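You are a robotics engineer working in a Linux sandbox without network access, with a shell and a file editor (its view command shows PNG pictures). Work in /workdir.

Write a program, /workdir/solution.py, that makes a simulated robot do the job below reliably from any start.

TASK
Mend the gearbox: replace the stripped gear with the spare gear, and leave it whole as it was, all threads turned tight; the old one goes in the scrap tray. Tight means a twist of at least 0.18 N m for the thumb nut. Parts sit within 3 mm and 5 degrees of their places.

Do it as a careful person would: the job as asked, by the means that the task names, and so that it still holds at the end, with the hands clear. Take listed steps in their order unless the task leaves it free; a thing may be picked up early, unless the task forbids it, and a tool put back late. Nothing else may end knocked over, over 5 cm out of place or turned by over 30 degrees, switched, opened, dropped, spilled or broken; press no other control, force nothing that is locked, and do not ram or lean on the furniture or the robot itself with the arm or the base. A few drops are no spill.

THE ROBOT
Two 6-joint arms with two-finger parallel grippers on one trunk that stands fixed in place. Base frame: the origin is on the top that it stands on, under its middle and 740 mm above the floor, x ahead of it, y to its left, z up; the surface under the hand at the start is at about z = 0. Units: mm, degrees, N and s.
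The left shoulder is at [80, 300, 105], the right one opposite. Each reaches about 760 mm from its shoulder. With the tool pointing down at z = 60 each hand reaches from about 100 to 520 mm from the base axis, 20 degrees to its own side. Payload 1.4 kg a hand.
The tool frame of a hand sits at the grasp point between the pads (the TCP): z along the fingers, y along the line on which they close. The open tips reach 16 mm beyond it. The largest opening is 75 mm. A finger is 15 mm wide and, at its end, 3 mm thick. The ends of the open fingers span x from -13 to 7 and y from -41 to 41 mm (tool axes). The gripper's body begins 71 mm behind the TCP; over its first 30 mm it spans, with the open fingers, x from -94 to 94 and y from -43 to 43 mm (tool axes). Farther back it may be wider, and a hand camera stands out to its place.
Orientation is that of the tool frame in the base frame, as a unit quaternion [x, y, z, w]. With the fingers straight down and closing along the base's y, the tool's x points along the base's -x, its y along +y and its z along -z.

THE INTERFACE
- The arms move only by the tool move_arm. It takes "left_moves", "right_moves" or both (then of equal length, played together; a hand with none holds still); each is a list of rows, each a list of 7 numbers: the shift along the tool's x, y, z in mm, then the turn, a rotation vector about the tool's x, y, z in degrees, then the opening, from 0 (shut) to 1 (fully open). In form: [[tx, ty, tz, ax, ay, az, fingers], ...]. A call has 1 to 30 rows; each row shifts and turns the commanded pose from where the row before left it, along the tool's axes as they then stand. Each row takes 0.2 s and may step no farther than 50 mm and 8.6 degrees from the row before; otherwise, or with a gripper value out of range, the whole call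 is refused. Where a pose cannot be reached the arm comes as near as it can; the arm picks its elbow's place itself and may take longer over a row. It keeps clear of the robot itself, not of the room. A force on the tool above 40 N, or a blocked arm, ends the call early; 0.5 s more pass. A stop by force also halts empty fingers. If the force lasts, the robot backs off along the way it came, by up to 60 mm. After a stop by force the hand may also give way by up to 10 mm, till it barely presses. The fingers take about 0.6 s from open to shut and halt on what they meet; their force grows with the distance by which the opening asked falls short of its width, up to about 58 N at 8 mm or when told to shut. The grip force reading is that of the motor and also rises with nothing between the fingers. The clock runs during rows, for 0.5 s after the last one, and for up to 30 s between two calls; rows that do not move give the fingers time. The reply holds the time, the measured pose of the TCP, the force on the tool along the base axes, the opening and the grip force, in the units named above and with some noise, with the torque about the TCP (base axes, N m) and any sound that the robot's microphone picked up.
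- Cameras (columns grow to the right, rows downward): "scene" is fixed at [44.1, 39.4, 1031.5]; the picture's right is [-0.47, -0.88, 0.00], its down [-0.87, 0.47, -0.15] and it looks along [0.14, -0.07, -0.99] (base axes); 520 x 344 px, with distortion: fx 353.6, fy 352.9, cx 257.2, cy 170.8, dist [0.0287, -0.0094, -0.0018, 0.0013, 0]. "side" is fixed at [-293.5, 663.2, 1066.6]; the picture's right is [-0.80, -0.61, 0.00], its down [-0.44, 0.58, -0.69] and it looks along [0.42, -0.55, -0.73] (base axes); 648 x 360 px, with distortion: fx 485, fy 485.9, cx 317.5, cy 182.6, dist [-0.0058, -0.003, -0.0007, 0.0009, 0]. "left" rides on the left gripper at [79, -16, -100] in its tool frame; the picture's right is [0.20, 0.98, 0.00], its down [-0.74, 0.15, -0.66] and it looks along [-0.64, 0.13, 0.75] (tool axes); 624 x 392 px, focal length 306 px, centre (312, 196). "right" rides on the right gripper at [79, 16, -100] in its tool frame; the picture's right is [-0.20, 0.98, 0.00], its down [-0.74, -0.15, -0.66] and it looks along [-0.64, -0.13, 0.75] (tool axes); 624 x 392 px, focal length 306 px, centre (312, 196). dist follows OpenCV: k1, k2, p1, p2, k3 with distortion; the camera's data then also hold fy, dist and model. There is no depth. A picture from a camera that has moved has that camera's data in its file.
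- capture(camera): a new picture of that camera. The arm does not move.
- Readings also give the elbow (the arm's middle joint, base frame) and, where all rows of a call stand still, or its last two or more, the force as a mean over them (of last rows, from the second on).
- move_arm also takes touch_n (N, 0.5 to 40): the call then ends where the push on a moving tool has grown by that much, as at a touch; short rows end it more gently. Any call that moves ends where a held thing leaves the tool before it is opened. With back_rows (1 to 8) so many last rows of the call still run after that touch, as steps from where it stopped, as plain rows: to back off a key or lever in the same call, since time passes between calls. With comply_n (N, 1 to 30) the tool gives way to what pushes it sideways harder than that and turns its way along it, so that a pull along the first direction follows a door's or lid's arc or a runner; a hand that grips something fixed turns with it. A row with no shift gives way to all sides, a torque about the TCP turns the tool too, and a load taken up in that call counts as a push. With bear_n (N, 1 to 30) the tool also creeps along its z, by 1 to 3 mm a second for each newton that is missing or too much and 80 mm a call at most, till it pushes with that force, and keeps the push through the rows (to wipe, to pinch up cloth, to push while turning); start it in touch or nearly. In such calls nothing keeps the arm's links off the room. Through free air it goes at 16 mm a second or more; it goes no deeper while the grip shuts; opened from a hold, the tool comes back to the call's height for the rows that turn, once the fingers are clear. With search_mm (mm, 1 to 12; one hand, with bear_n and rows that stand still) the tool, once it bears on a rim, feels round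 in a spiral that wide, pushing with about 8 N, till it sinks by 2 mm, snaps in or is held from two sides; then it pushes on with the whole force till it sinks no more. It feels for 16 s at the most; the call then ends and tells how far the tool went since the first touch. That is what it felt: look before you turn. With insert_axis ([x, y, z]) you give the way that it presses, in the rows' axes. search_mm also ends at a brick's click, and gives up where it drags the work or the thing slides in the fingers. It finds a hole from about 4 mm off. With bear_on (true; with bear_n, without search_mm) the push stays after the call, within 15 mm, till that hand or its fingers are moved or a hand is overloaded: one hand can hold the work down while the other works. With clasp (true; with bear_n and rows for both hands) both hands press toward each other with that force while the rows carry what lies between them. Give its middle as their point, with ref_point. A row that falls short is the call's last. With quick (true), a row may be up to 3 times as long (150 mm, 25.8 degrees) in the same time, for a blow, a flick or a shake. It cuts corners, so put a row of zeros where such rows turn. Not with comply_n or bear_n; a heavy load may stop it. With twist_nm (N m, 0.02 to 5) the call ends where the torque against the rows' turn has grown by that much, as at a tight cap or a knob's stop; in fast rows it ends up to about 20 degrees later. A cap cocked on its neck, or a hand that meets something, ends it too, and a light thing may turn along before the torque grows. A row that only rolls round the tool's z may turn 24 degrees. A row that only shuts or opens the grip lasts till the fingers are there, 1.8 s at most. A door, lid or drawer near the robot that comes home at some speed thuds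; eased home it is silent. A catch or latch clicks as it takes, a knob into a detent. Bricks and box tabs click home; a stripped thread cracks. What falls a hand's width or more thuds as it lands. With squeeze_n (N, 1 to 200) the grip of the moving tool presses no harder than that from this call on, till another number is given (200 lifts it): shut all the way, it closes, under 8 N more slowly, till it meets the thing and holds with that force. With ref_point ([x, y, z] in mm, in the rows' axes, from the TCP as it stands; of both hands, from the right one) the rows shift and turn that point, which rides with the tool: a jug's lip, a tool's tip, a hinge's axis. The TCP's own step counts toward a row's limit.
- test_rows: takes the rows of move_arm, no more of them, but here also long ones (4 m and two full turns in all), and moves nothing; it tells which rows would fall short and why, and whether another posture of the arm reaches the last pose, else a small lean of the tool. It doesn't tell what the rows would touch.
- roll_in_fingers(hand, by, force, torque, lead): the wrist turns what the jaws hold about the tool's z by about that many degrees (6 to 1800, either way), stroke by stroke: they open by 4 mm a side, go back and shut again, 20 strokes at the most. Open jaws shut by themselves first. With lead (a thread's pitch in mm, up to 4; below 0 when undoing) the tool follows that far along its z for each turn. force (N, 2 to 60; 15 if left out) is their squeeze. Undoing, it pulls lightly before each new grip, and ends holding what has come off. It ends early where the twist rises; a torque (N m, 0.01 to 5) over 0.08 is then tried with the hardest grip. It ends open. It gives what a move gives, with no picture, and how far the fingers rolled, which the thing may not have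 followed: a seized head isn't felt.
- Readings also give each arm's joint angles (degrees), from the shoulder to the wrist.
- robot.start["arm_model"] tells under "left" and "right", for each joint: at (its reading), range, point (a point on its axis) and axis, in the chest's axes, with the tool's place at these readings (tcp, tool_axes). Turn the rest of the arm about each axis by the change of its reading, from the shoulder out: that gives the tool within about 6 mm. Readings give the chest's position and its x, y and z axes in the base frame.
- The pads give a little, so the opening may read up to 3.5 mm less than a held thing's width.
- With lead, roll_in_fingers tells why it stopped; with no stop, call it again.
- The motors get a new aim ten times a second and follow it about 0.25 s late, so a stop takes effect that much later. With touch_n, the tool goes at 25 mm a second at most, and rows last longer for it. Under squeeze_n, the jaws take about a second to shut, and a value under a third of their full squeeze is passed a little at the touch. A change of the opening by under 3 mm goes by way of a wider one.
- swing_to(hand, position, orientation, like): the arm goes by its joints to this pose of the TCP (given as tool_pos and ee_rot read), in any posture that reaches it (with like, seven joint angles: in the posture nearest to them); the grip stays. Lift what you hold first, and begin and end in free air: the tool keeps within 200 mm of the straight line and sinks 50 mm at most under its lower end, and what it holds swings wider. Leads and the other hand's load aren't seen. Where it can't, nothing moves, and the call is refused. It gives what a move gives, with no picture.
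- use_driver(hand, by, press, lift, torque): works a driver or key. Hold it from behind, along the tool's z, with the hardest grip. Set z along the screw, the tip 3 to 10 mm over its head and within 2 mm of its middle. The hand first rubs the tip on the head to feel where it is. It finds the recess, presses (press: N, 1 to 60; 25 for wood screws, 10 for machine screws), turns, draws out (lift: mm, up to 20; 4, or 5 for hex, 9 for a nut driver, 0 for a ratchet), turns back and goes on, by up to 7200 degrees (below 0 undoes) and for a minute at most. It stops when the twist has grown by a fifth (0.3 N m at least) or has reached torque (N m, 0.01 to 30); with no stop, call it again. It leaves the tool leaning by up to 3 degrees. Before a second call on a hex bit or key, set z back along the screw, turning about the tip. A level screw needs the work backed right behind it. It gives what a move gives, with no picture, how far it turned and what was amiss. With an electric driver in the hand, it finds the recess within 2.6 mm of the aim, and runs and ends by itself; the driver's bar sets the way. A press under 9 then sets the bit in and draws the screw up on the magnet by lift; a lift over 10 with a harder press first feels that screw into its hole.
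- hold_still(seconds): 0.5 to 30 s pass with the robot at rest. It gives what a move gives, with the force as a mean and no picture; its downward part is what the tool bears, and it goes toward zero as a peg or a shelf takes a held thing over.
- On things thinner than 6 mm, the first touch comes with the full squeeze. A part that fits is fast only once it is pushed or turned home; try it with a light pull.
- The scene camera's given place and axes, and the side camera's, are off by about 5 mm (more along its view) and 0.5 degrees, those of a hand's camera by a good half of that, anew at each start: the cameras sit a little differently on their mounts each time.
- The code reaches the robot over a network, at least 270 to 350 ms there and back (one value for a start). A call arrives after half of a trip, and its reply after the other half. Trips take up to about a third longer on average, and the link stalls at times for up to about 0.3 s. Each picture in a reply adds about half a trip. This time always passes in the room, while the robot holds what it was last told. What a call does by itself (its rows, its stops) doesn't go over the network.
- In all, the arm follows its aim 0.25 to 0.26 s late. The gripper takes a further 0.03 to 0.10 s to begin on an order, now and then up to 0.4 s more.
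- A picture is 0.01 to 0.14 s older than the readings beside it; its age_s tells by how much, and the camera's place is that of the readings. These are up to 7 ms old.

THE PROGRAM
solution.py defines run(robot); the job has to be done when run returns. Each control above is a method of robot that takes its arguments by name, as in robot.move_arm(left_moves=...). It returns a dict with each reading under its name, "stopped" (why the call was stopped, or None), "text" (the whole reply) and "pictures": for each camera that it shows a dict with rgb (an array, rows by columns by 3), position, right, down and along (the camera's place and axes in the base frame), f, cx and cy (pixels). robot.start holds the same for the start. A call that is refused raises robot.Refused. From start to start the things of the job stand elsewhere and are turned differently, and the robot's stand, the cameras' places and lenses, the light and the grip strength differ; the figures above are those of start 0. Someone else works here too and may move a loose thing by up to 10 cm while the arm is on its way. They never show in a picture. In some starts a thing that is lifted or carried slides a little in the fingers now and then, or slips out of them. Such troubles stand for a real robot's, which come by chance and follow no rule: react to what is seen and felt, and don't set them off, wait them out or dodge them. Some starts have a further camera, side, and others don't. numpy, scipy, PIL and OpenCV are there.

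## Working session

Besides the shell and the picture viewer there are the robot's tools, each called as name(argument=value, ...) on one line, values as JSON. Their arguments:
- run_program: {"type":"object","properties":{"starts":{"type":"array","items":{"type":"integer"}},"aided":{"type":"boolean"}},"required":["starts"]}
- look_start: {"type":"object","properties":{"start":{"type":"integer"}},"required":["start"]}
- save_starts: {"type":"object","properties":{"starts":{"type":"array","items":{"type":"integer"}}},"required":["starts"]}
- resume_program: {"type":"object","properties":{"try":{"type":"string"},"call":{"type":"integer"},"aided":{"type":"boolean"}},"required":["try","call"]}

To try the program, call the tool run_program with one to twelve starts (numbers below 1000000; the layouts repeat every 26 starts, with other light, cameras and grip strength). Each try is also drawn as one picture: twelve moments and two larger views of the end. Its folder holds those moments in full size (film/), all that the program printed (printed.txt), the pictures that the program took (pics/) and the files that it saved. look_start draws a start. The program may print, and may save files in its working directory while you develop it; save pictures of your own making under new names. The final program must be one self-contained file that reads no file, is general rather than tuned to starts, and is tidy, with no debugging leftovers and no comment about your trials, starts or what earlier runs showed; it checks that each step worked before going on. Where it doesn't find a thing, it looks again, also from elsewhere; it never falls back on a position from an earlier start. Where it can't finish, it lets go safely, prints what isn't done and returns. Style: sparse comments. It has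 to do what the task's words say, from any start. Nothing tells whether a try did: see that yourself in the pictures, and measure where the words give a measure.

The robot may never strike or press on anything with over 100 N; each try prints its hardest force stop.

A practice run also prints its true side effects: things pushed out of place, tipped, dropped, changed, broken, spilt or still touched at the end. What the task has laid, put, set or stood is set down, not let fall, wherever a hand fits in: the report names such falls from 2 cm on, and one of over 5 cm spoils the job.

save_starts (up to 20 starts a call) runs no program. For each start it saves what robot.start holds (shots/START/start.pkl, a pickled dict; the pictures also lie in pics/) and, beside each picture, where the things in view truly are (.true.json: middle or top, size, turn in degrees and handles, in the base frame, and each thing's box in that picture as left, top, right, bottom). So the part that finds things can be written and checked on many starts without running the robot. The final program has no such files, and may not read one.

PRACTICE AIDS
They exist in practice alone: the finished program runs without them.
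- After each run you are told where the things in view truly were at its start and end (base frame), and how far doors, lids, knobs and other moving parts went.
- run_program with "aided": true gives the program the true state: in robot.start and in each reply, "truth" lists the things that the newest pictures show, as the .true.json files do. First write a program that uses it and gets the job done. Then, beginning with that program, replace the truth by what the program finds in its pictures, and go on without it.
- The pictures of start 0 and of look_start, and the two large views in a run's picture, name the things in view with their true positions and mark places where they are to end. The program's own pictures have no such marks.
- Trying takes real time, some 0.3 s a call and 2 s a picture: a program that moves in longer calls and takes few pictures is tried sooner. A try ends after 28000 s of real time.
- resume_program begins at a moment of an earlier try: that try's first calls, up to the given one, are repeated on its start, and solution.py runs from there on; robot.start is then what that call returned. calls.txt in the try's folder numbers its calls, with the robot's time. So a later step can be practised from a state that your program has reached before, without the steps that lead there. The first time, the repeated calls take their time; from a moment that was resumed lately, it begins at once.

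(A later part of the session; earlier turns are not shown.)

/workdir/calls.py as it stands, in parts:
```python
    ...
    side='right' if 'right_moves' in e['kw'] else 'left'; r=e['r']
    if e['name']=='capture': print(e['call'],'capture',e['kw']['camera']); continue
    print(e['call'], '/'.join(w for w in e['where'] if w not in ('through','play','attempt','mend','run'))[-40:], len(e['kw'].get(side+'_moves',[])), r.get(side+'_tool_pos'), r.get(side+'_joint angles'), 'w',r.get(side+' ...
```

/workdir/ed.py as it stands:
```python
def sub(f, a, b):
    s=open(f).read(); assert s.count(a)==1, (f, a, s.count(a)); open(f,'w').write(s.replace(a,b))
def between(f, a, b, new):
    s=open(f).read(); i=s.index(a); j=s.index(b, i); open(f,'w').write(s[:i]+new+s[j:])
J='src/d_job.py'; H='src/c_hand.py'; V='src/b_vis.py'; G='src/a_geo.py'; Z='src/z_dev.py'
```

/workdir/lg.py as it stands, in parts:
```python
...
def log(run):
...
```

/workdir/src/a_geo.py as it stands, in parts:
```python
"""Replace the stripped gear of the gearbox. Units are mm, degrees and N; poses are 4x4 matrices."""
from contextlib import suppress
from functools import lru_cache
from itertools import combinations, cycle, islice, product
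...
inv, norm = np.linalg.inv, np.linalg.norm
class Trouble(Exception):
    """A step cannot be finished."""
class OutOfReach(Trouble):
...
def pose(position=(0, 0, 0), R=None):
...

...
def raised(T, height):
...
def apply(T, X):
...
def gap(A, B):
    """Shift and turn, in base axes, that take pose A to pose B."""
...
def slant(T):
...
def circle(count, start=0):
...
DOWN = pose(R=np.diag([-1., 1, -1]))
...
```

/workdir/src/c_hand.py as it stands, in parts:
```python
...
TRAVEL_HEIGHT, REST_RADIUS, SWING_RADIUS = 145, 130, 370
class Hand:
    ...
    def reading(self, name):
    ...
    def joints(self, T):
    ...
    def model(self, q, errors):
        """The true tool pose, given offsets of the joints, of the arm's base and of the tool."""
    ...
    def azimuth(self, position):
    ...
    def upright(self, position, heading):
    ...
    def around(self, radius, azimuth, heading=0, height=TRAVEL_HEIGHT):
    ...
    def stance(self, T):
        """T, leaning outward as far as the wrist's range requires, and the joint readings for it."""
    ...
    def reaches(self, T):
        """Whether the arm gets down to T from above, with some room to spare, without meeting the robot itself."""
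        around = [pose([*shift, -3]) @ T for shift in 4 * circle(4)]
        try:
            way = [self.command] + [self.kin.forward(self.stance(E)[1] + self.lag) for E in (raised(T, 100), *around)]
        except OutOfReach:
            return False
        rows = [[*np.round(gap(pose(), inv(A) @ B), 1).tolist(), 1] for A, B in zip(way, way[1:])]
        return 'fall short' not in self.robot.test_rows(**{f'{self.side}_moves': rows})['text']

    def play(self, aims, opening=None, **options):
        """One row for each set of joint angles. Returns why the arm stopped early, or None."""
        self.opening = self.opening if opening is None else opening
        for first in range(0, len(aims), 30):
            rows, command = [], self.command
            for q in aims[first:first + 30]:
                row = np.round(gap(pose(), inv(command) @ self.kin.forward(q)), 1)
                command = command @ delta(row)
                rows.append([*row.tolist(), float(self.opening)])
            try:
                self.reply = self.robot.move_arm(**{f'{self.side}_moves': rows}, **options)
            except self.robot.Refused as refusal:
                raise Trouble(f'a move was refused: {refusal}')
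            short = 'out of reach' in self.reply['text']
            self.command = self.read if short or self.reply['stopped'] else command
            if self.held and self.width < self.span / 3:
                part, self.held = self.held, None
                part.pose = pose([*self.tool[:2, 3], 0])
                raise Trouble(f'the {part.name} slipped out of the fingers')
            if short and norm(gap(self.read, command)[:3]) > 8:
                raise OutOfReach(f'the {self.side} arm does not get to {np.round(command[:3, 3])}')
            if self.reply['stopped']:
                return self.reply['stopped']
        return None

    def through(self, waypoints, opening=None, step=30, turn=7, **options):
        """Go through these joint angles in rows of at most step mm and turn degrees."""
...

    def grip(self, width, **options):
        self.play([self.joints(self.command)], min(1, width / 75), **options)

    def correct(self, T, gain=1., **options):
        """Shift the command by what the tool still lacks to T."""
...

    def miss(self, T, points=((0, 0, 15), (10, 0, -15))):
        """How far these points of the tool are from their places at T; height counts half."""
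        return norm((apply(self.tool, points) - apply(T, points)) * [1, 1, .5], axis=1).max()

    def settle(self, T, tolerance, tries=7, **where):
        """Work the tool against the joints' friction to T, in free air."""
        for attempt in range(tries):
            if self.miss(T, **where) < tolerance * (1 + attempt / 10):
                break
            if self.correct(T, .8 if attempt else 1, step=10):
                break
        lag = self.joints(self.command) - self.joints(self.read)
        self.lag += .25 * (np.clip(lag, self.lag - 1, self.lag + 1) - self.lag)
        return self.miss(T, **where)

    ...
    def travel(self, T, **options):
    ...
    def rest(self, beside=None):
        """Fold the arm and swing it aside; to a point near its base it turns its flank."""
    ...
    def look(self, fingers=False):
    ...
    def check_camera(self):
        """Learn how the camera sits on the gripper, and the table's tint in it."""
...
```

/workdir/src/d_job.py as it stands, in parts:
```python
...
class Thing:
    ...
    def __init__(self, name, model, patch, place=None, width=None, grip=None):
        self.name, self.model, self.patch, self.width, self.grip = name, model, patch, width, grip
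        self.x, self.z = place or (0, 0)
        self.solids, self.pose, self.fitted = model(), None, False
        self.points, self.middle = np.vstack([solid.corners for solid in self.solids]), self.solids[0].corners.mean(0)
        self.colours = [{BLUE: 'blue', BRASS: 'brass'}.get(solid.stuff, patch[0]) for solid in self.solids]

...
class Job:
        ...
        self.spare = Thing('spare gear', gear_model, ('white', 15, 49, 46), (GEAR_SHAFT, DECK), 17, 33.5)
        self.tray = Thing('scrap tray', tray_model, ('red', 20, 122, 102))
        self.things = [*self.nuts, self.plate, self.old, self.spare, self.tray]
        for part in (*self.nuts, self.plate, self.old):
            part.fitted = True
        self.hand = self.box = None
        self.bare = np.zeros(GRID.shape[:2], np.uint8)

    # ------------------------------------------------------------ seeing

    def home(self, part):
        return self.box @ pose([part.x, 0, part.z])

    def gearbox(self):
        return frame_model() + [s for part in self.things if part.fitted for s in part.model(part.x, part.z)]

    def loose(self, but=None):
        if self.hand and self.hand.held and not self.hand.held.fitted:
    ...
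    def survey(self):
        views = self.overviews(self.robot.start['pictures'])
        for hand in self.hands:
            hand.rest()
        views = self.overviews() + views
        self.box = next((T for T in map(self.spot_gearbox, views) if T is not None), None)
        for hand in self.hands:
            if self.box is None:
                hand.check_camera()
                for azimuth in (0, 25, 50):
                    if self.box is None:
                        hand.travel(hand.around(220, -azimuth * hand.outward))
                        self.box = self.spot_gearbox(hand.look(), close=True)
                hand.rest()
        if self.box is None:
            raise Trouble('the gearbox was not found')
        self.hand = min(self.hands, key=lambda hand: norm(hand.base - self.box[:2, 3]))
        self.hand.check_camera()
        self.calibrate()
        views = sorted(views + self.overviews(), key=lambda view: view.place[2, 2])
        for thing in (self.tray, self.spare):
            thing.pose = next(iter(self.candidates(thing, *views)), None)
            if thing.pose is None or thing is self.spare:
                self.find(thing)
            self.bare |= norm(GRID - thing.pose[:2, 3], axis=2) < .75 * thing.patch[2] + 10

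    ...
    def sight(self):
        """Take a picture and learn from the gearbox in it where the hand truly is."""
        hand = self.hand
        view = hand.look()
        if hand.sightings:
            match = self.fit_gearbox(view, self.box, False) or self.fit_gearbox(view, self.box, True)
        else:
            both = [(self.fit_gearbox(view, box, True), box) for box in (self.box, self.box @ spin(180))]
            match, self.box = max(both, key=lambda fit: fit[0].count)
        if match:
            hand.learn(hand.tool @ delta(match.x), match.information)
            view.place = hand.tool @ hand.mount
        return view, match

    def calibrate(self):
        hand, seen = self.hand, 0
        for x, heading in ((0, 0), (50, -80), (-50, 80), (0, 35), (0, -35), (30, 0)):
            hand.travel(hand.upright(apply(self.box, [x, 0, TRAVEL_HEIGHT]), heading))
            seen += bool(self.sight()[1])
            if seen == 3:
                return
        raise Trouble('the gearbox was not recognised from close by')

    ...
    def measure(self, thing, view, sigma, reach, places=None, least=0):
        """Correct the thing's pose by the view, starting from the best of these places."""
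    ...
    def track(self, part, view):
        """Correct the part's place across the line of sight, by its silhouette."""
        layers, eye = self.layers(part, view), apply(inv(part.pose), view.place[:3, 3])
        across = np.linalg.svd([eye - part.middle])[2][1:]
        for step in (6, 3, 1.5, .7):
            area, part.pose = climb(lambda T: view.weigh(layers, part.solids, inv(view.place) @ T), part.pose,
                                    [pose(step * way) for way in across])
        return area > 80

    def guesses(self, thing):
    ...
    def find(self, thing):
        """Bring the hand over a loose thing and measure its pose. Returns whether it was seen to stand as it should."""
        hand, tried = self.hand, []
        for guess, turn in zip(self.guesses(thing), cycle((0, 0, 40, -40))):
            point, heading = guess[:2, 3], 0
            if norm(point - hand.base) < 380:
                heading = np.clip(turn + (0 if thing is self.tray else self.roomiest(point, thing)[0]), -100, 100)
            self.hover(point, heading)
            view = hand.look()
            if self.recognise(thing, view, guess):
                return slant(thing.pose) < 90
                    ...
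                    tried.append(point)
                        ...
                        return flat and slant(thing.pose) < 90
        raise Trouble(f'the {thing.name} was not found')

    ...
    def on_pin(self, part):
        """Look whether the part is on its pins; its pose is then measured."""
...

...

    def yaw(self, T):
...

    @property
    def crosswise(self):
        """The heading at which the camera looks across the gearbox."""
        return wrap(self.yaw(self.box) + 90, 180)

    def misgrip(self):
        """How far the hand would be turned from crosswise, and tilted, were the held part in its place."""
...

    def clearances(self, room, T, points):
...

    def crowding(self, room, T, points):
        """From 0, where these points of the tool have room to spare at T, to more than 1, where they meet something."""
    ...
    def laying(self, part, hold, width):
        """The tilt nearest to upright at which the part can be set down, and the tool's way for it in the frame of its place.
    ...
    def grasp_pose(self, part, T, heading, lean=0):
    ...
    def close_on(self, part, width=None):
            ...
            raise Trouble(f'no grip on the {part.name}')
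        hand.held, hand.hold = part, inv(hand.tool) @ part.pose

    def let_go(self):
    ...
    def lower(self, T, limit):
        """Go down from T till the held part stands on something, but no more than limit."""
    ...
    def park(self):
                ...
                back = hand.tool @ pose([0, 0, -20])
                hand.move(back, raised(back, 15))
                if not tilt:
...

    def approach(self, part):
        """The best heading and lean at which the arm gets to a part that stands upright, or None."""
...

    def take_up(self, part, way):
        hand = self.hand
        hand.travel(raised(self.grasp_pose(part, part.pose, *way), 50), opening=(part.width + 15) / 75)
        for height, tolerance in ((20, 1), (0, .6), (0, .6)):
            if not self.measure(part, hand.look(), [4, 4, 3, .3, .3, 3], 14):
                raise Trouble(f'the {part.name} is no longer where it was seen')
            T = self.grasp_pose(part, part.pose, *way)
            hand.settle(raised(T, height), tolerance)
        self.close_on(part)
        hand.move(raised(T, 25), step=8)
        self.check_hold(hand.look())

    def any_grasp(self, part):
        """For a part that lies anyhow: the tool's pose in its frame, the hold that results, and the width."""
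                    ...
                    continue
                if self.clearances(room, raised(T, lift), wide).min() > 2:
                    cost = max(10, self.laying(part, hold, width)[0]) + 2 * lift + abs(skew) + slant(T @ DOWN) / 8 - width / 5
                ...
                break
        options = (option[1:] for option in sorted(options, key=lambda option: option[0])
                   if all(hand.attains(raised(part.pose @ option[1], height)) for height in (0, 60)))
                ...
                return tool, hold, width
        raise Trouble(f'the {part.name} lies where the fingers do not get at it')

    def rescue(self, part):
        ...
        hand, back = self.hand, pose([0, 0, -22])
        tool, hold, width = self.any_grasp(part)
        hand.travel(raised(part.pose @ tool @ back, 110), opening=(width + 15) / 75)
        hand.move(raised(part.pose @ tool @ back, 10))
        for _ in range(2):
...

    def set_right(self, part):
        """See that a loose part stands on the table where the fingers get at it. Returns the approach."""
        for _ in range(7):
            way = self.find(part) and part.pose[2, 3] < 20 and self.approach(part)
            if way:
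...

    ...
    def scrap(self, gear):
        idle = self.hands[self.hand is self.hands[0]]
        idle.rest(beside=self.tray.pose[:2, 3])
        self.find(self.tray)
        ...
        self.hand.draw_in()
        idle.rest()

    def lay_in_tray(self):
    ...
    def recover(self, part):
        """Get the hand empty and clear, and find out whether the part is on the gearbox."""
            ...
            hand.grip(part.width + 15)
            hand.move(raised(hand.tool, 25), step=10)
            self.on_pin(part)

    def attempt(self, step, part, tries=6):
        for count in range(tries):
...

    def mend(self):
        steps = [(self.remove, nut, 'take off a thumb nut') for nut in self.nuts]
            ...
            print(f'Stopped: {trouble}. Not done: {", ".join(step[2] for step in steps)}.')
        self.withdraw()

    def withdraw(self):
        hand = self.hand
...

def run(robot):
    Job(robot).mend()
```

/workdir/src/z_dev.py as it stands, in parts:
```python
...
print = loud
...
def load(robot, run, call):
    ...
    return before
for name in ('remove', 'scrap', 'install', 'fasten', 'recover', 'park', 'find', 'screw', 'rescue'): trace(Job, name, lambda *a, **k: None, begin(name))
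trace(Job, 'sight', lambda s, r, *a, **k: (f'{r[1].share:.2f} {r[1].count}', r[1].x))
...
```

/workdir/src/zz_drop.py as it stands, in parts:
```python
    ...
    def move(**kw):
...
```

View /workdir/v/a.png

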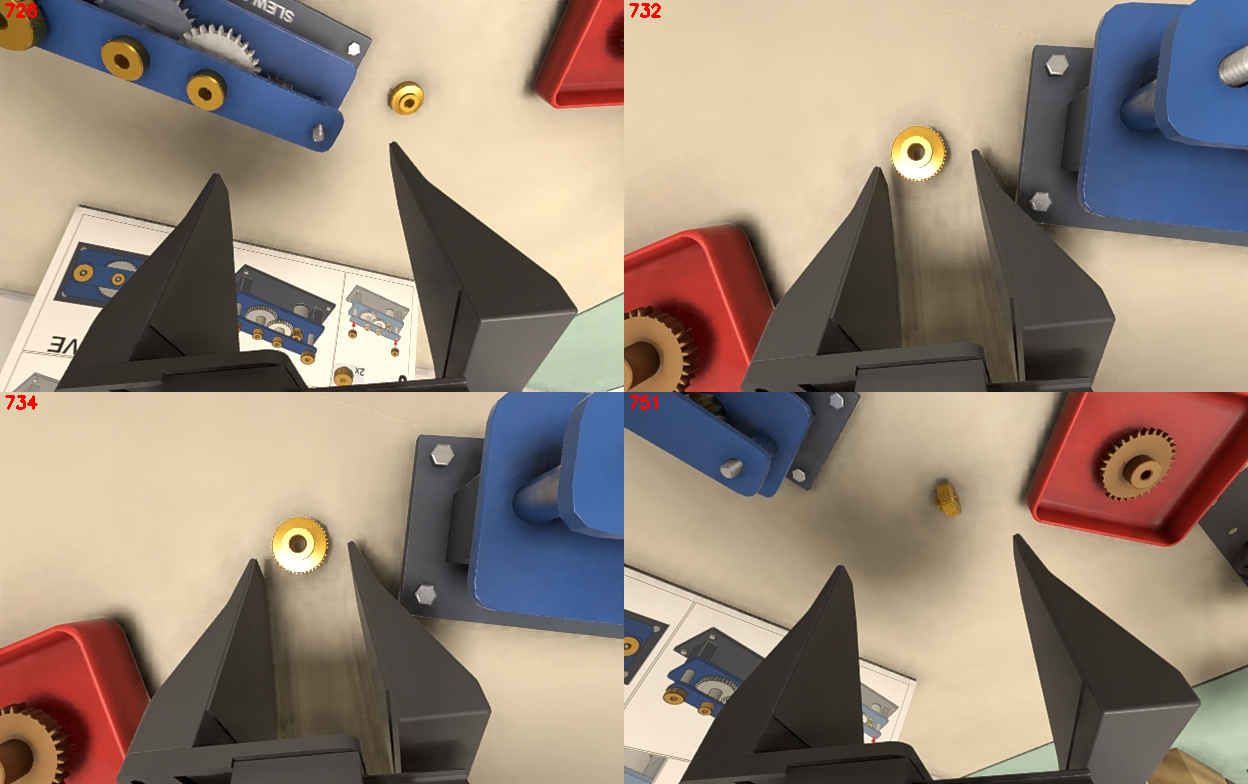

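```bash
cd /workdir && sed -i "s/    if e\['name'\]=='capture': print/    if e['name']=='test_rows': print(e['call'],'test',r['text'][:100]); continue\n    if e['name']=='capture': print/" calls.py && python calls.py 028_start4 727 741 | cut -c1-260; python calls.py 028_start2 396 406 | cut -c1-260; python - <<'E'
import pickle
L=pickle.load(open('/workdir/runs/028_start4/log.pkl','rb'))
for e in L[734:739]: print(e['call'], e['kw'])
E
```

```text
727 test every row is in reach
728 set_right/rescue/travel/follow/move/move 30 [192.9, 14.9, 152.1] [74.7, 10.2, 0.0, 87.6, 77.9, 90.4, -94.3] w 40.1 0.1 [1.5, 2.9, 2.7] -0.02
729 set_right/rescue/travel/follow/move/move 8 [186.6, 13.3, 151.3] [92.2, -1.9, 0.0, 116.8, 51.9, 129.2, -102.9] w 40.1 0.1 [-0.1, 3.4, 1.2] -0.03
730 /fasten/fetch/set_right/rescue/move/move 4 [184.9, 16.2, 52.0] [92.5, 7.3, 0.0, 132.0, 26.8, 129.3, -103.1] w 40.1 0.1 [-2.4, 1.9, 2.6] -0.05
731 tch/set_right/rescue/settle/correct/move 2 [184.7, 11.7, 39.4] [92.5, 8.1, 0.0, 134.7, 23.4, 129.3, -105.2] w 40.1 0.1 [-0.8, -0.5, 0.4] -0.04
732 capture right
733 tch/set_right/rescue/settle/correct/move 1 [183.7, 15.6, 36.6] [92.6, 9.4, 0.0, 133.9, 23.4, 129.3, -105.2] w 40.1 0.1 [2.2, -3.4, 0.0] 0.04
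734 capture right
735 tch/set_right/rescue/settle/correct/move 2 [188.9, 23.4, 33.6] [91.1, 9.8, 0.0, 134.4, 19.4, 128.0, -108.0] w 39.4 0.0 [-4.7, -5.3, 12.6] 0.61
736 tch/set_right/rescue/settle/correct/move 2 [189.4, 24.8, 32.8] [90.9, 9.8, 0.0, 134.5, 18.8, 127.6, -109.0] w 39.6 0.1 [-9.2, -7.8, 20.1] 0.82
737 tch/set_right/rescue/settle/correct/move 2 [190.6, 23.7, 27.8] [90.4, 10.4, 0.0, 134.6, 18.6, 126.8, -109.3] w 39.2 0.1 [-12.2, -15.5, 28.2] 1.37
738 tch/set_right/rescue/settle/correct/move 1 [189.4, 26.2, 32.4] [90.4, 9.5, 0.0, 134.4, 18.8, 126.4, -110.0] w 38.9 0.1 [-5.6, 0.2, 6.1] 0.05
739 etch/set_right/rescue/close_on/grip/move 1 [189.7, 26.3, 32.5] [90.5, 9.6, 0.0, 134.5, 18.5, 126.7, -109.7] w 23.7 42.7 [-1.4, 0.0, 4.0] 0.09
740 /fasten/fetch/set_right/rescue/move/move 4 [190.8, 22.3, 48.7] [90.4, 7.0, 0.0, 132.5, 24.4, 126.7, -109.2] w 23.7 42.7 [0.3, -0.3, -1.4] -0.04
741 test every row is in reach
396 test every row is in reach
397 right/rescue/park/carry/follow/move/move 30 [347.0, 287.7, 72.7] [-0.8, 1.9, 0.0, 113.6, 62.3, 69.7, -91.9] w 22.0 43.1 [-0.9, -1.5, 0.1] 0.05
398 right/rescue/park/carry/follow/move/move 6 [345.2, 291.7, 54.3] [-15.9, 11.6, 0.0, 113.0, 69.5, 46.2, -114.0] w 22.0 42.9 [-0.2, 0.2, 0.6] -0.02
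399 ch/set_right/rescue/park/lower/move/move 4 [345.4, 291.8, 45.5] [-15.9, 12.4, 0.0, 114.1, 67.7, 46.2, -114.1] w 22.0 42.5 [-0.4, 0.0, 0.9] -0.03
400 ch/set_right/rescue/park/lower/move/move 4 [345.7, 292.3, 37.3] [-16.0, 13.3, 0.0, 115.1, 65.9, 46.2, -114.2] w 22.0 42.8 [0.5, -0.9, 0.9] -0.02
401 ch/set_right/rescue/park/lower/move/move 4 [346.9, 292.6, 28.0] [-16.0, 14.4, 0.0, 116.1, 63.8, 46.2, -114.3] w 22.0 42.4 [0.2, 0.5, 1.1] 0.02
402 ch/set_right/rescue/park/lower/move/move 4 [347.0, 291.7, 25.8] [-16.0, 14.6, 0.0, 116.6, 63.1, 45.8, -114.2] w 22.0 42.5 [-0.1, 0.9, 5.1] -0.03
403 ch/set_right/rescue/park/lower/move/move 1 [346.9, 291.4, 25.5] [-16.2, 14.6, 0.0, 116.8, 62.9, 45.4, -114.3] w 22.0 42.9 [0.1, 1.1, 5.3] -0.03
404 ch/set_right/rescue/park/lower/move/move 1 [346.5, 292.2, 25.9] [-16.4, 14.5, 0.0, 116.7, 63.1, 45.3, -114.3] w 22.0 42.7 [-2.3, -1.5, 2.9] 0.02
405 h/set_right/rescue/park/let_go/grip/move 1 [345.8, 290.8, 23.3] [-16.1, 14.5, 0.0, 117.4, 62.2, 45.3, -114.1] w 37.2 0.1 [-1.3, -0.8, 0.2] -0.01
406 raw/rest/draw_in/travel/follow/move/move 22 [188.8, 290.0, 143.5] [4.2, -24.9, 0.0, 119.1, 82.1, 90.5, 2.8] w 37.2 0.1 [2.1, -1.4, 1.4] -0.04
735 {'right_moves': [[0.8, -0.4, 9.8, 0.1, 0.1, 0.3, 0.5346666666666667], [0.9, -0.1, 9.7, 0.2, 0.1, 0.3, 0.5346666666666667]]}
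736 {'right_moves': [[-0.6, 2.4, 4.9, -0.5, 0.2, 0.2, 0.5346666666666667], [-0.6, 2.6, 4.8, -0.6, 0.2, 0.1, 0.5346666666666667]]}
737 {'right_moves': [[-0.7, 3.0, 4.3, -0.7, 0.3, 0.4, 0.5346666666666667], [-0.7, 3.0, 4.4, -0.6, 0.3, 0.3, 0.5346666666666667]]}
738 {'right_moves': [[0.7, 4.6, 5.2, -1.0, 1.3, 0.8, 0.5346666666666667]]}
739 {'right_moves': [[-0.0, 0.0, -0.0, -0.0, -0.0, -0.0, 0.0]], 'squeeze_n': 45}
```

```bash
cd /workdir && grep -h "DROP" runs/02[678]_*/trace.txt | sed 's/^\[[0-9]* [0-9]*s\] DROP //' | sort | awk '{printf "%s;  ", $0; if (NR%3==0) print ""}'; echo; grep -l "slipped" runs/*/printed.txt | wc -l; python - <<'E'
import pickle,glob,numpy as np
F={}
for f in glob.glob('/workdir/runs/02[68]_*/log.pkl'):
    for e in pickle.load(open(f,'rb')):
        if e['name']=='move_arm' and 'settle' in e['where']:
            side='right' if 'right_moves' in e['kw'] else 'left'
            k=e['where'][e['where'].index('settle')-1]
            F.setdefault(k,[]).append(np.linalg.norm(e['r'][side+'_wrist_force']))
for k,v in F.items(): print(k,len(v),np.percentile(v,[50,90,99,100]).round(1), np.sort(v)[-5:].round())
E
```

```text
bearing plate [ -7 -73  73] -> [  1 -61  10] 15;  bearing plate [ -9   0 103] -> [ 4 -3 87] 0 w 0.2;  bearing plate [-10   1 105] -> [ 8  2 87] 0;  
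bearing plate [-11   1 105] -> [  1 -77   7] 0;  bearing plate [-11 -49  93] -> [ 20 -73  10] 5;  bearing plate [-12   0 102] -> [ 5  9 87] 0;  
bearing plate [-14 -48  87] -> [ -6 -88   7] 0 w 0.0;  bearing plate [-18   0 109] -> [ 9 69 10] 5;  bearing plate [-27 -12 107] -> [ -8 -57   7] 180 w 0.0;  
spare gear [  1  13 107] -> [-19 150  14] 0 w 0.0;  spare gear [  4  29 105] -> [ 44 100  27] 112 w 0.2;  spare gear [  83 -103   25] -> [  97 -105   14] 0 w 0.0;  
spare gear [ 18 -39  96] -> [  63 -263   14] 0 w 0.1;  spare gear [ 34 -38  98] -> [ -21 -148   16] 13 w 0.0;  spare gear [ 5 -3 93] -> [151 144  14] 180;  
spare gear [ 96 -54  52] -> [138 -11  17] 140;  spare gear [-10   0  94] -> [14 67 14] 0;  spare gear [-123   24   93] -> [-136   35   14] 0 w 0.0;  
spare gear [-14 -59  98] -> [-15 -73  14] 0;  spare gear [-9 -3 93] -> [-15 100  14] 180 w 0.0;  spare gear [251   8  42] -> [268 -16  14] 0 w 0.0;  
spare gear [275 -22  42] -> [289 -59  14] 0 w 0.1;  spare gear [61 74 55] -> [103  76  14] 0;  stripped gear [-12 -42  99] -> [ -23 -136   14] 180;  
stripped gear [-89  74  52] -> [-89  82  14] 0;  thumb nut [ 70  -7 102] -> [-141  -47    7] 0 w 0.3;  thumb nut [ 71   0 107] -> [301  86   7] 180 w 0.1;  
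thumb nut [ 76   1 107] -> [410 -19   7] 0 w 0.1;  thumb nut [ 87  -7 103] -> [132  -7   7] 0;  thumb nut [ 98 -22 124] -> [135 -27   7] 0 w 0.1;  
thumb nut [-120  -27   88] -> [-130  -52   12] 87 w 0.0;  thumb nut [-121  -23  100] -> [-145  -10   12] 87 w 0.0;  thumb nut [-132  -30   74] -> [-132  -40   12] 87 w 0.0;  
thumb nut [-148  -43   29] -> [-141  -38    7] 0 w 0.0;  thumb nut [-162   10   26] -> [-151   50   12] 87 w 0.3;  thumb nut [-71   1 109] -> [-67   9  98] 0;  
thumb nut [-71 -19 105] -> [-72   1  98] 0 w 0.3;  thumb nut [-77   5 115] -> [-467 -141   12] 87;  thumb nut [-93   3 107] -> [-148  -21    7] 180;  
thumb nut [-95   5 107] -> [-138   -4    7] 0 w 0.0;  thumb nut [-95 -62  60] -> [-80 -57  10] 166 w 0.2;  thumb nut [100  -5 105] -> [118  -7   7] 180;  
thumb nut [110   0 104] -> [-657  -51 -733] 0 w 0.2;  thumb nut [117   2 106] -> [139   4   7] 0 w 0.0;  thumb nut [117  42  80] -> [103  28   9] 29;  
thumb nut [123  27  72] -> [-138   -4    7] 0 w 0.0;  thumb nut [140  -3  55] -> [165  -8   7] 0 w 0.1;  thumb nut [144 -25  31] -> [149 -11   7] 0 w 0.0;  
thumb nut [149  28  68] -> [118  14   7] 0 w 0.2;  
37
grip_nut 23 [2.8 6.4 9.  9.3] [5. 6. 6. 8. 9.]
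close_round 154 [ 2.6  5.8  8.6 10.5] [ 8.  8.  8.  9. 10.]
take_out 144 [ 2.8  7.7  9.1 11.5] [ 9.  9.  9.  9. 11.]
take_up 322 [ 2.2  6.2  9.1 11.8] [ 8.  9.  9. 10. 12.]
thread_on 115 [ 2.6  7.5 10.3 10.9] [ 9. 10. 10. 10. 11.]
rescue 59 [ 4.  12.2 30.1 34.4] [15. 21. 23. 27. 34.]
```

```bash
cd /workdir && cp -r src old/src_ctx4 && python - <<'E'
from ed import *
# A
between(H, "        around = [pose([*shift, -3]) @ T", "    def play(", '''        around = [pose([*shift, -3]) @ T for shift in 4 * circle(4)]
        try:
            aims = [self.stance(E)[1] + self.lag for E in (raised(T, 100), *around)]
        except OutOfReach:
            return False
        lead_in = np.linspace(self.joints(self.command), aims[0], 4, endpoint=False)[1:]
        way = [self.command, *map(self.kin.forward, (*lead_in, *aims))]
        rows = [[*np.round(gap(pose(), inv(A) @ B), 1).tolist(), 1] for A, B in zip(way, way[1:])]
        short = re.search(r'fall short: row ([\\d, ]+)', self.robot.test_rows(**{f'{self.side}_moves': rows})['text'])
        return not short or int(re.findall(r'\\d+', short[1])[-1]) <= len(lead_in)

''')
sub(G, "from contextlib import suppress\n", "import re\nfrom contextlib import suppress\n")
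# B
sub(H, '''        """Work the tool against the joints' friction to T, in free air."""
''', '''        """Work the tool against the joints' friction to T, unless it meets something."""
''')
sub(H, '''            if self.correct(T, .8 if attempt else 1, step=10):
                break
        lag =''', '''            if self.correct(T, .8 if attempt else 1, step=10) or norm(self.reading('wrist_force')) > 18:
                self.go_toward(self.tool)
                return self.miss(T, **where)
        lag =''')
sub(H, '''    def grip(self, width''', '''    def go_toward(self, *poses):
        """Like move, as far as the joints' ranges allow."""
        aims = [q for q in map(self.solve, poses) if q is not None]
        self.through([np.clip(q + self.lag, *(self.kin.limits + [1, -1]).T) for q in aims], step=10)

    def grip(self, width''')
# F
sub(J, "hand.move(back, raised(back, 15))", "hand.go_toward(back, raised(back, 15))")
sub(J, '''            hand.move(raised(hand.tool, 25), step=10)
            self.on_pin(part)''', '''            hand.go_toward(raised(hand.tool, 25))
            self.on_pin(part)''')
# D
sub(J, '''        across = np.linalg.svd([eye - part.middle])[2][1:]
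''', '''        across, before = np.linalg.svd([eye - part.middle])[2][1:], part.pose
''')
sub(J, "        return area > 80\n", "        return area > 80 and norm(gap(before, part.pose)) < 16\n")
# E
sub(J, "self.solids, self.pose, self.fitted = model(), None, False", "self.solids, self.pose, self.fitted, self.failed_grasps = model(), None, False, []")
sub(J, '''        hand.held, hand.hold = part, inv(hand.tool) @ part.pose
''', '''        hand.held, hand.hold, part.failed_grasps = part, inv(hand.tool) @ part.pose, []
''')
between(J, "    def take_up(self", "        self.close_on(part)", '''    def take_up(self, part, way):
        hand, T = self.hand, self.grasp_pose(part, part.pose, *way)
        part.failed_grasps.append(T)
        hand.travel(raised(T, 50), opening=(part.width + 15) / 75)
        for height, tolerance in ((20, 1), (0, .6), (0, .6)):
            view = hand.look()
            if not any(self.measure(part, view, [4, 4, 3, tilt, tilt, 3], 14) for tilt in (.3, 6)):
                raise Trouble(f'the {part.name} is no longer where it was seen')
            T = self.grasp_pose(part, part.pose, *way)
            hand.settle(raised(T, height), tolerance)
''')
sub(J, "way = self.find(part) and part.pose[2, 3] < 20 and self.approach(part)", "way = self.find(part) and part.pose[2, 3] < 20 and len(part.failed_grasps) != 2 and self.approach(part)")
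between(J, "                if self.clearances(room, raised(T, lift), wide).min() > 2:", "        options = (option[1:]", '''                if (self.clearances(room, raised(T, lift), wide) > 2 + np.clip(-wide[:, 2] / 10, 0, 8)).all():
                    cost = max(10, self.laying(part, hold, width)[0]) + 2 * lift + abs(skew) + slant(T @ DOWN) / 8 - width / 5
                    cost += 30 * self.crowding(room, raised(T, lift), wide) + 50 * max(0, -T[2, 0])
                    cost += 30 * sum(norm(gap(T, failed)[3:]) < 40 for failed in part.failed_grasps)
                    options.append((cost, tool, hold, width))
                break
''')
sub(J, '''        tool, hold, width = self.any_grasp(part)
''', '''        tool, hold, width = self.any_grasp(part)
        part.failed_grasps.append(part.pose @ tool)
''')
E
grep -n "failed_grasps" src/d_job.py; sed -n 1,60p t26.py
```

```text
15:        self.solids, self.pose, self.fitted, self.failed_grasps = model(), None, False, []
461:        hand.held, hand.hold, part.failed_grasps = part, inv(hand.tool) @ part.pose, []
519:        part.failed_grasps.append(T)
550:                    cost += 30 * sum(norm(gap(T, failed)[3:]) < 40 for failed in part.failed_grasps)
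564:        part.failed_grasps.append(part.pose @ tool)
580:            way = self.find(part) and part.pose[2, 3] < 20 and len(part.failed_grasps) != 2 and self.approach(part)
import sys, pickle, zlib, numpy as np, cv2, glob, time, lg
src=''.join(open(f).read() for f in sorted(glob.glob('src/[a-y]_*.py')))+open('src/z_dev.py').read()
exec(src)
def put(h,T):
    q=h.stance(T)[1]; R=h.kin.forward(q); h.reply=dict(h.reply); h.reply[h.side+'_tool_pos']=R[:3,3]; h.reply[h.side+'_ee_rot']=Rotation.from_matrix(R[:3,:3]).as_quat(); h.reply[h.side+'_joint angles']=np.insert(q,2,0); h.reply[h.side+'_width']=17
for k,c in enumerate(pickle.load(open('old/cases27.pkl','rb'))):
    if k in (1,5,8) or len(sys.argv)>1 and str(k) not in sys.argv[1:]: continue
    st=pickle.load(open(f"runs/{c['run']}/states.pkl",'rb')); job=load(None,c['run'],max(s for s in st if s<c['call'])); h=job.hand; h.held=None
    e=c['hand'][0]
    for p,(T,f) in zip(job.things,e['parts']): p.pose,p.fitted=T,f
    part=next(p for p in job.things if p.name==c['truth']['name'] and p.pose is None)
    views=[]
    for e in c['hand']:
        v=View(lg.pic(e), e['tool']@e['mount'], e['table']); v.hide_hand(e['mount'],e['width']); views.append(v)
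    fixed=[View(lg.pic(e)) for e in c['fixed']]
    for v in fixed: v.table=v.table_tint()
    print('\n',k,part.name,c['truth']['centre'],c['truth']['tilt'],'strays',[[T[:2,3].round().tolist() for T in job.strays(part,v)] for v in fixed+views[:1]])
    it=iter(views); h.look=lambda: next(it); job.hover=lambda *a: None; h.reaches=lambda T: True; W=[]; h.follow=lambda way,**k: W.append(way)
    t=time.time(); ok=job.make_out(part,job.strays(part,views[0])[0][:2,3]); print('  made out',ok,apply(part.pose,part.middle),round(slant(part.pose)),f'{time.time()-t:.1f}s')
    try:
        t=time.time(); tool,hold,width=job.any_grasp(part); T=part.pose@tool; tilt,way=job.laying(part,hold,width)
        print(f'  grasp w {width:.0f} lean {slant(T@DOWN):.0f} cam {T[2,0]:.1f} heading {h.heading(T):.0f} q',h.solve(T),f'pad {apply(inv(hold),PAD)} -> tilt {tilt:.0f} lean {slant(way[0]@DOWN):.0f} n {len(way)} {time.time()-t:.1f}s')
        put(h,raised(T,25)); h.held,h.hold,h.span=part,hold,width
        t=time.time(); P=job.free_spot(); job.carry(raised(P@way[0],34)); print('  spot',P[:2,3],h.solve(P@way[0]),[(int(E[2,3]),int(slant(E@DOWN))) for E in W[0]],f'{time.time()-t:.1f}s')
    except Trouble as t: print('  ',t)
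```

```bash
cd /workdir && python - <<'E'
from ed import *
sub(J, "len(part.failed_grasps) != 2", "len(part.failed_grasps) % 3 < 2")
sub(H, '''            if self.correct(T, .8 if attempt else 1, step=10) or norm(self.reading('wrist_force')) > 18:
''', '''            if self.correct(T, .8 if attempt else 1, step=10) or self.pressing():
''')
sub(H, '''    def miss(self, T''', '''    def pressing(self):
        return norm(self.reading('wrist_force')) > 15 and norm(gap(self.read, self.command)[:3]) > 10

    def miss(self, T''')
sub(J, '''    # ------------------------------------------------------------ seeing
''', '''    @property
    def idle(self):
        return self.hands[self.hand is self.hands[0]]

    # ------------------------------------------------------------ seeing
''')
sub(J, '''        idle = self.hands[self.hand is self.hands[0]]
        idle.rest(beside''', '''        self.idle.rest(beside''')
sub(J, "        idle.rest()\n", "        self.idle.rest()\n")
sub(J, "        if hand.sightings:\n", "        if hand.sightings or self.idle.sightings:\n")
sub(J, '''        self.hand.check_camera()
        self.calibrate()
''', '''        self.calibrate()
''')
sub(J, '''        hand, seen = self.hand, 0
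''', '''        hand, seen = self.hand, 0
        hand.check_camera()
''')
sub(J, '''            hand.travel(hand.upright(apply(self.box, [x, 0, TRAVEL_HEIGHT]), heading))
''', '''            point = apply(self.box, [x, 0, 0])[:2]
            hand.travel(hand.around(min(norm(point - hand.base), 470), hand.azimuth(point), heading))
''')
sub(J, "raise Trouble(f'the {thing.name} was not found')", "raise OutOfReach(f'the {thing.name} was not found')")
sub(J, "raise Trouble(f'the {part.name} lies where the fingers do not get at it')", "raise OutOfReach(f'the {part.name} lies where the fingers do not get at it')")
between(J, "    def attempt(self", "    def mend(self", '''    def bring_over(self, part):
        """Have the other arm take a loose part and set it down near the gearbox."""
        self.hand.rest()
        self.hand = self.idle
        try:
            if len(self.hand.sightings) < 3:
                self.calibrate()
            self.take_up(part, self.set_right(part))
            self.park()
        finally:
            self.withdraw()
            self.hand = self.idle

    def attempt(self, step, part, tries=9):
        out_of_reach = 0
        for count in range(tries):
            try:
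                if count:
                    self.recover(part)
                if out_of_reach > 1 and not part.fitted:
                    out_of_reach = 0
                    self.bring_over(part)
                return step(part)
            except Trouble as trouble:
                out_of_reach += isinstance(trouble, OutOfReach)
                print(f'{trouble}; {"trying again" if count < tries - 1 else "giving up"}')
        raise Trouble(f'the {part.name} could not be handled')

''')
between(J, "        self.withdraw()\n\n    def withdraw", "def run(robot)", '''        if self.hand:
            self.withdraw()

    def withdraw(self):
        hand = self.hand
        with suppress(Trouble):
            if hand.held:
                self.recover(hand.held)
        with suppress(Trouble):
            if hand.held:
                self.lower(hand.tool, 160)
        try:
            if hand.held:
                self.let_go()
            hand.rest()
        except Trouble as trouble:
            print(f'The hand could not be withdrawn: {trouble}.')


''')
sub(Z, "for name in ('remove',", "for name in ('bring_over', 'remove',")
E
python t26.py 2>&1 | cut -c1-220
```

```text
 0 thumb nut [250.0, -5.0, 12.0] 87 strays [[[261.0, -7.0]], [[261.0, -7.0]], [], [[263.0, -6.0]]]
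  made out True [261.48  -6.98  12.92] 84 1.4s
  grasp w 25 lean 14 cam 0.1 heading 62 q [ 69.57  21.14 106.01  44.96 101.27 -45.42] pad [0.   0.   9.55] -> tilt 46 lean 44 n 1 0.4s
  spot [  76. -108.] [ 51.33  16.75 134.97  53.24  52.71  49.95] [(57, 13), (57, 0), (57, 0), (57, 0), (57, 0), (57, 0), (57, 0), (57, 0), (57, 0), (57, 0), (57, 0), (57, 0), (57, 0), (57, 0), (57, 14), (57, 29), (56, 44

 2 thumb nut [201.0, -101.0, 7.0] 180 strays [[[205.0, -91.0]], [[205.0, -91.0]], [[190.0, -100.0]], [[206.0, -97.0]]]
  made out True [206.02 -96.99  12.  ] 174 1.2s
  grasp w 25 lean 40 cam 0.6 heading -101 q [ 91.94  42.21  87.76  49.75 130.11 -76.24] pad [0.   0.   9.55] -> tilt 96 lean 44 n 1 1.0s
  spot [268.  52.] [ 66.65  25.01 103.49  64.64 131.7  113.41] [(51, 40), (53, 26), (56, 13), (56, 0), (56, 0), (56, 0), (56, 0), (56, 0), (56, 0), (56, 0), (56, 0), (56, 0), (56, 0), (56, 0), (56, 0), (56, 0), (56, 0), 

 3 thumb nut [365.0, 256.0, 10.0] 166 strays [[], [[362.0, 249.0]], [[362.0, 256.0]], [[364.0, 251.0]]]
  made out True [365.6  251.15   9.58] 162 1.3s
  grasp w 14 lean 37 cam 0.6 heading 131 q [-15.32   1.9  143.26  19.4   59.69 111.06] pad [ 0.8   1.65 -2.96] -> tilt 113 lean 47 n 1 0.6s
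  spot [348. 276.] [ -13.17   21.9   109.18   70.69   48.14 -114.24] [(84, 36), (84, 24), (84, 12), (76, 0), (76, 0), (64, 0), (64, 0), (64, 0), (64, 0), (64, 0), (64, 0), (64, 0), (64, 0), (64, 0), (64, 0), (64, 0), (64

 4 spare gear [338.0, -184.0, 27.0] 112 strays [[], [[354.0, -193.0], [249.0, -473.0]], [[358.0, -201.0], [309.0, -565.0], [416.0, -695.0]], [[348.0, -195.0]]]
  made out True [ 345.12 -185.35   28.08] 101 2.0s
  grasp w 46 lean 22 cam 0.4 heading -28 q [13.54 31.4  91.44 70.81 77.6  18.39] pad [ 0.  0. 13.] -> tilt 33 lean 47 n 1 0.7s
  spot [ 428. -284.] [ -11.44   27.3    99.06   63.59   44.8  -108.47] [(68, 21), (68, 0), (68, 0), (68, 0), (68, 0), (68, 0), (68, 0), (68, 0), (68, 0), (68, 0), (68, 0), (68, 0), (68, 15), (67, 31), (64, 47), (56, 47)]

 6 thumb nut [417.0, 176.0, 12.0] 87 strays [[], [[413.0, 185.0]], [[163.0, -6.0], [420.0, 169.0]], [[414.0, 181.0], [382.0, -141.0]]]
  made out True [412.23 184.45  19.48] 90 1.5s
  grasp w 25 lean 10 cam 0.2 heading 63 q [10.61 33.79 84.37 63.86 82.51 56.75] pad [-0.   -0.    9.55] -> tilt 56 lean 44 n 1 0.5s
  spot [252. 292.] [-35.06  16.38 134.21  54.03  55.89  44.35] [(58, 0), (58, 0), (58, 0), (58, 0), (58, 0), (58, 0), (58, 0), (58, 0), (58, 0), (58, 14), (57, 29), (57, 44), (51, 44)] 0.5s

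 7 thumb nut [446.0, 267.0, 12.0] 87 strays [[[450.0, 263.0]], [[449.0, 260.0]], [[445.0, 261.0]], [[450.0, 259.0], [416.0, -103.0]]]
  made out True [450.08 260.82  12.52] 90 1.5s
  grasp w 25 lean 15 cam -0.0 heading 15 q [-2.58 37.54 80.07 61.62 75.31  4.87] pad [0.   2.   9.55] -> tilt 46 lean 44 n 1 0.5s
  spot [268. 372.] [  0.01   5.78 129.24  64.08 131.12 113.01] [(59, 14), (59, 0), (59, 0), (59, 0), (59, 0), (59, 0), (59, 0), (59, 0), (59, 0), (59, 0), (59, 14), (59, 29), (58, 44), (52, 44)] 0.5s

 9 spare gear [383.0, -67.0, 14.0] 180 strays [[[213.0, -111.0], [173.0, -114.0], [643.0, -579.0], [491.0, -697.0]], [[390.0, -62.0], [128.0, -185.0], [66.0, -163.0], [643.0, -580.0]], [[395.0, -77.0]], [[388.0, -65.0], 
  made out True [385.54 -60.77  15.52] 3 1.4s
  grasp w 46 lean 3 cam 0.0 heading 39 q [ 40.67  40.95  72.49  67.94  94.66 -36.6 ] pad [-0.  0. 13.] -> tilt 0 lean 0 n 1 0.8s
  spot [ 380. -124.] [ 32.2   32.7   86.44  62.5   91.84 -34.86] [(58, 0), (58, 0), (58, 0), (58, 0), (54, 0)] 0.6s

 10 bearing plate [280.0, -87.0, 87.0] 0 strays [[[141.0, 39.0], [269.0, -493.0]], [[141.0, 39.0], [268.0, -493.0]], [[320.0, -228.0], [254.0, -493.0], [-15.0, -410.0], [-14.0, -448.0], [-28.0, -582.0]], [[323.0, -93.0],
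  made out True [282.83 -82.41  83.94] 4 2.9s
  grasp w 28 lean 10 cam 0.2 heading -128 q [ 23.76  -1.51 116.3   67.24  82.26 111.85] pad [52.65 -0.    1.9 ] -> tilt 3 lean 7 n 1 1.0s
  spot [ 124. -108.] [ 76.93  16.43 113.29  58.72  93.35 -14.75] [(132, 9), (132, 0), (132, 0), (111, 0), (105, 0), (100, 0), (74, 0), (68, 0), (68, 0), (68, 0), (68, 0), (68, 0), (49, 7)] 0.6s

 11 thumb nut [343.0, 231.0, 12.0] 87 strays [[[185.0, 32.0], [353.0, 239.0]], [[185.0, 32.0], [354.0, 239.0]], [[175.0, 27.0]], [[353.0, 240.0], [337.0, -123.0]]]
  made out True [353.69 241.57  12.59] 91 1.5s
  grasp w 25 lean 21 cam 0.4 heading 58 q [-0.86 29.61 99.25 67.32 76.43 41.47] pad [-0.    0.    9.55] -> tilt 27 lean 43 n 1 0.4s
  spot [316. 260.] [  -6.     10.69  123.28   61.73   50.23 -113.23] [(58, 20), (58, 0), (58, 0), (58, 0), (58, 0), (58, 0), (58, 0), (58, 0), (58, 0), (58, 0), (58, 0), (58, 0), (58, 0), (58, 0), (58, 14), (57, 28), (56

 12 spare gear [198.0, 221.0, 16.0] 13 strays [[[231.0, 125.0], [209.0, 231.0], [286.0, 280.0]], [[211.0, 231.0], [143.0, 505.0], [168.0, 582.0], [140.0, 606.0]], [[687.0, -108.0], [209.0, 561.0], [166.0, 574.0]], [[209.
  made out True [208.41 230.39  15.27] 14 1.7s
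  grasp w 17 lean 6 cam 0.1 heading -25 q [ 35.15  -4.78 132.21  59.65  93.58 -18.  ] pad [-0.38  0.62 25.41] -> tilt 0 lean 20 n 1 0.8s
  spot [140. 132.] [ 72.55  16.4  115.14  69.57  95.12 -12.39] [(72, 0), (72, 0), (72, 0), (72, 0), (72, 0), (72, 0), (72, 0), (72, 19), (65, 19)] 0.6s

 13 bearing plate [253.0, 148.0, 7.0] 180 strays [[[228.0, 127.0], [186.0, 32.0], [354.0, 239.0]], [[253.0, 149.0], [186.0, 32.0], [354.0, 239.0]], [[216.0, 126.0], [175.0, 27.0], [623.0, -184.0]], [[243.0, 141.0], [183.
  made out True [261.74 155.41  11.85] 176 2.5s
  grasp w 28 lean 38 cam 0.5 heading -99 q [ 87.86   1.73 143.42  33.66 129.6  -61.59] pad [81.1  -0.32 -3.09] -> tilt 70 lean 80 n 11 0.4s
  spot [316. 260.] [ 45.95 -10.21 131.73  61.39 172.01  89.23] [(136, 38), (166, 25), (192, 12), (192, 3), (192, 0), (128, 0), (128, 0), (128, 0), (128, 0), (128, 0), (128, 0), (128, 0), (128, 0), (128, 0), (128, 0), (15
```

```bash
cd /workdir && cat src/zz_t.py; python - <<'E'
import pickle
c=pickle.load(open('old/cases27.pkl','rb'))[13]
print(c['run'],c['call'],sorted(pickle.load(open(f"runs/{c['run']}/states.pkl",'rb'))))
E
ls runs/025_start405 runs/026_start405; grep -n "slipped" runs/026_start40[2-5]/trace.txt
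```

```text
def run(robot):
    robot = SPY[0] = Spy(robot); job = JOB[0] = load(robot, '023_start67', 215)
    try:
        for i, part in enumerate([job.spare, job.nuts[0]] * 7 + [job.plate] * 5):
            try:
                job.fetch(part); h0 = job.hand.hold.copy()
                job.hand.travel(job.over_place(STUD_TOP + 15, job.crosswise))
                job.check_hold(job.sight()[0])
                job.park()
                d = (job.hand.hold - h0)[:3, 3]
                if d[2] > 1.2 or h0[2, 3] > part.grip + 1.5: loud('slide', part.name, i, d, h0[2, 3])
            except Trouble as t:
                robot.capture(camera='scene'); loud(i, t, true(part.name))
                if job.hand.held: job.park()
    finally: dump()
027_start9 503 [16, 18, 75, 90, 149, 166, 190, 204, 226, 248, 262, 286, 312, 329, 339, 352, 376, 397, 419, 429, 447, 464]
runs/025_start405:
calls.txt
film.png
printed.txt
solution.py

runs/026_start405:
calls.txt
film
film.png
log.pkl
pics
printed.txt
solution.py
states.pkl
trace.txt
runs/026_start403/trace.txt:92:[151 319s] the thumb nut slipped out of the fingers; trying again
runs/026_start403/trace.txt:169:[270 475s] the bearing plate slipped out of the fingers; trying again
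```

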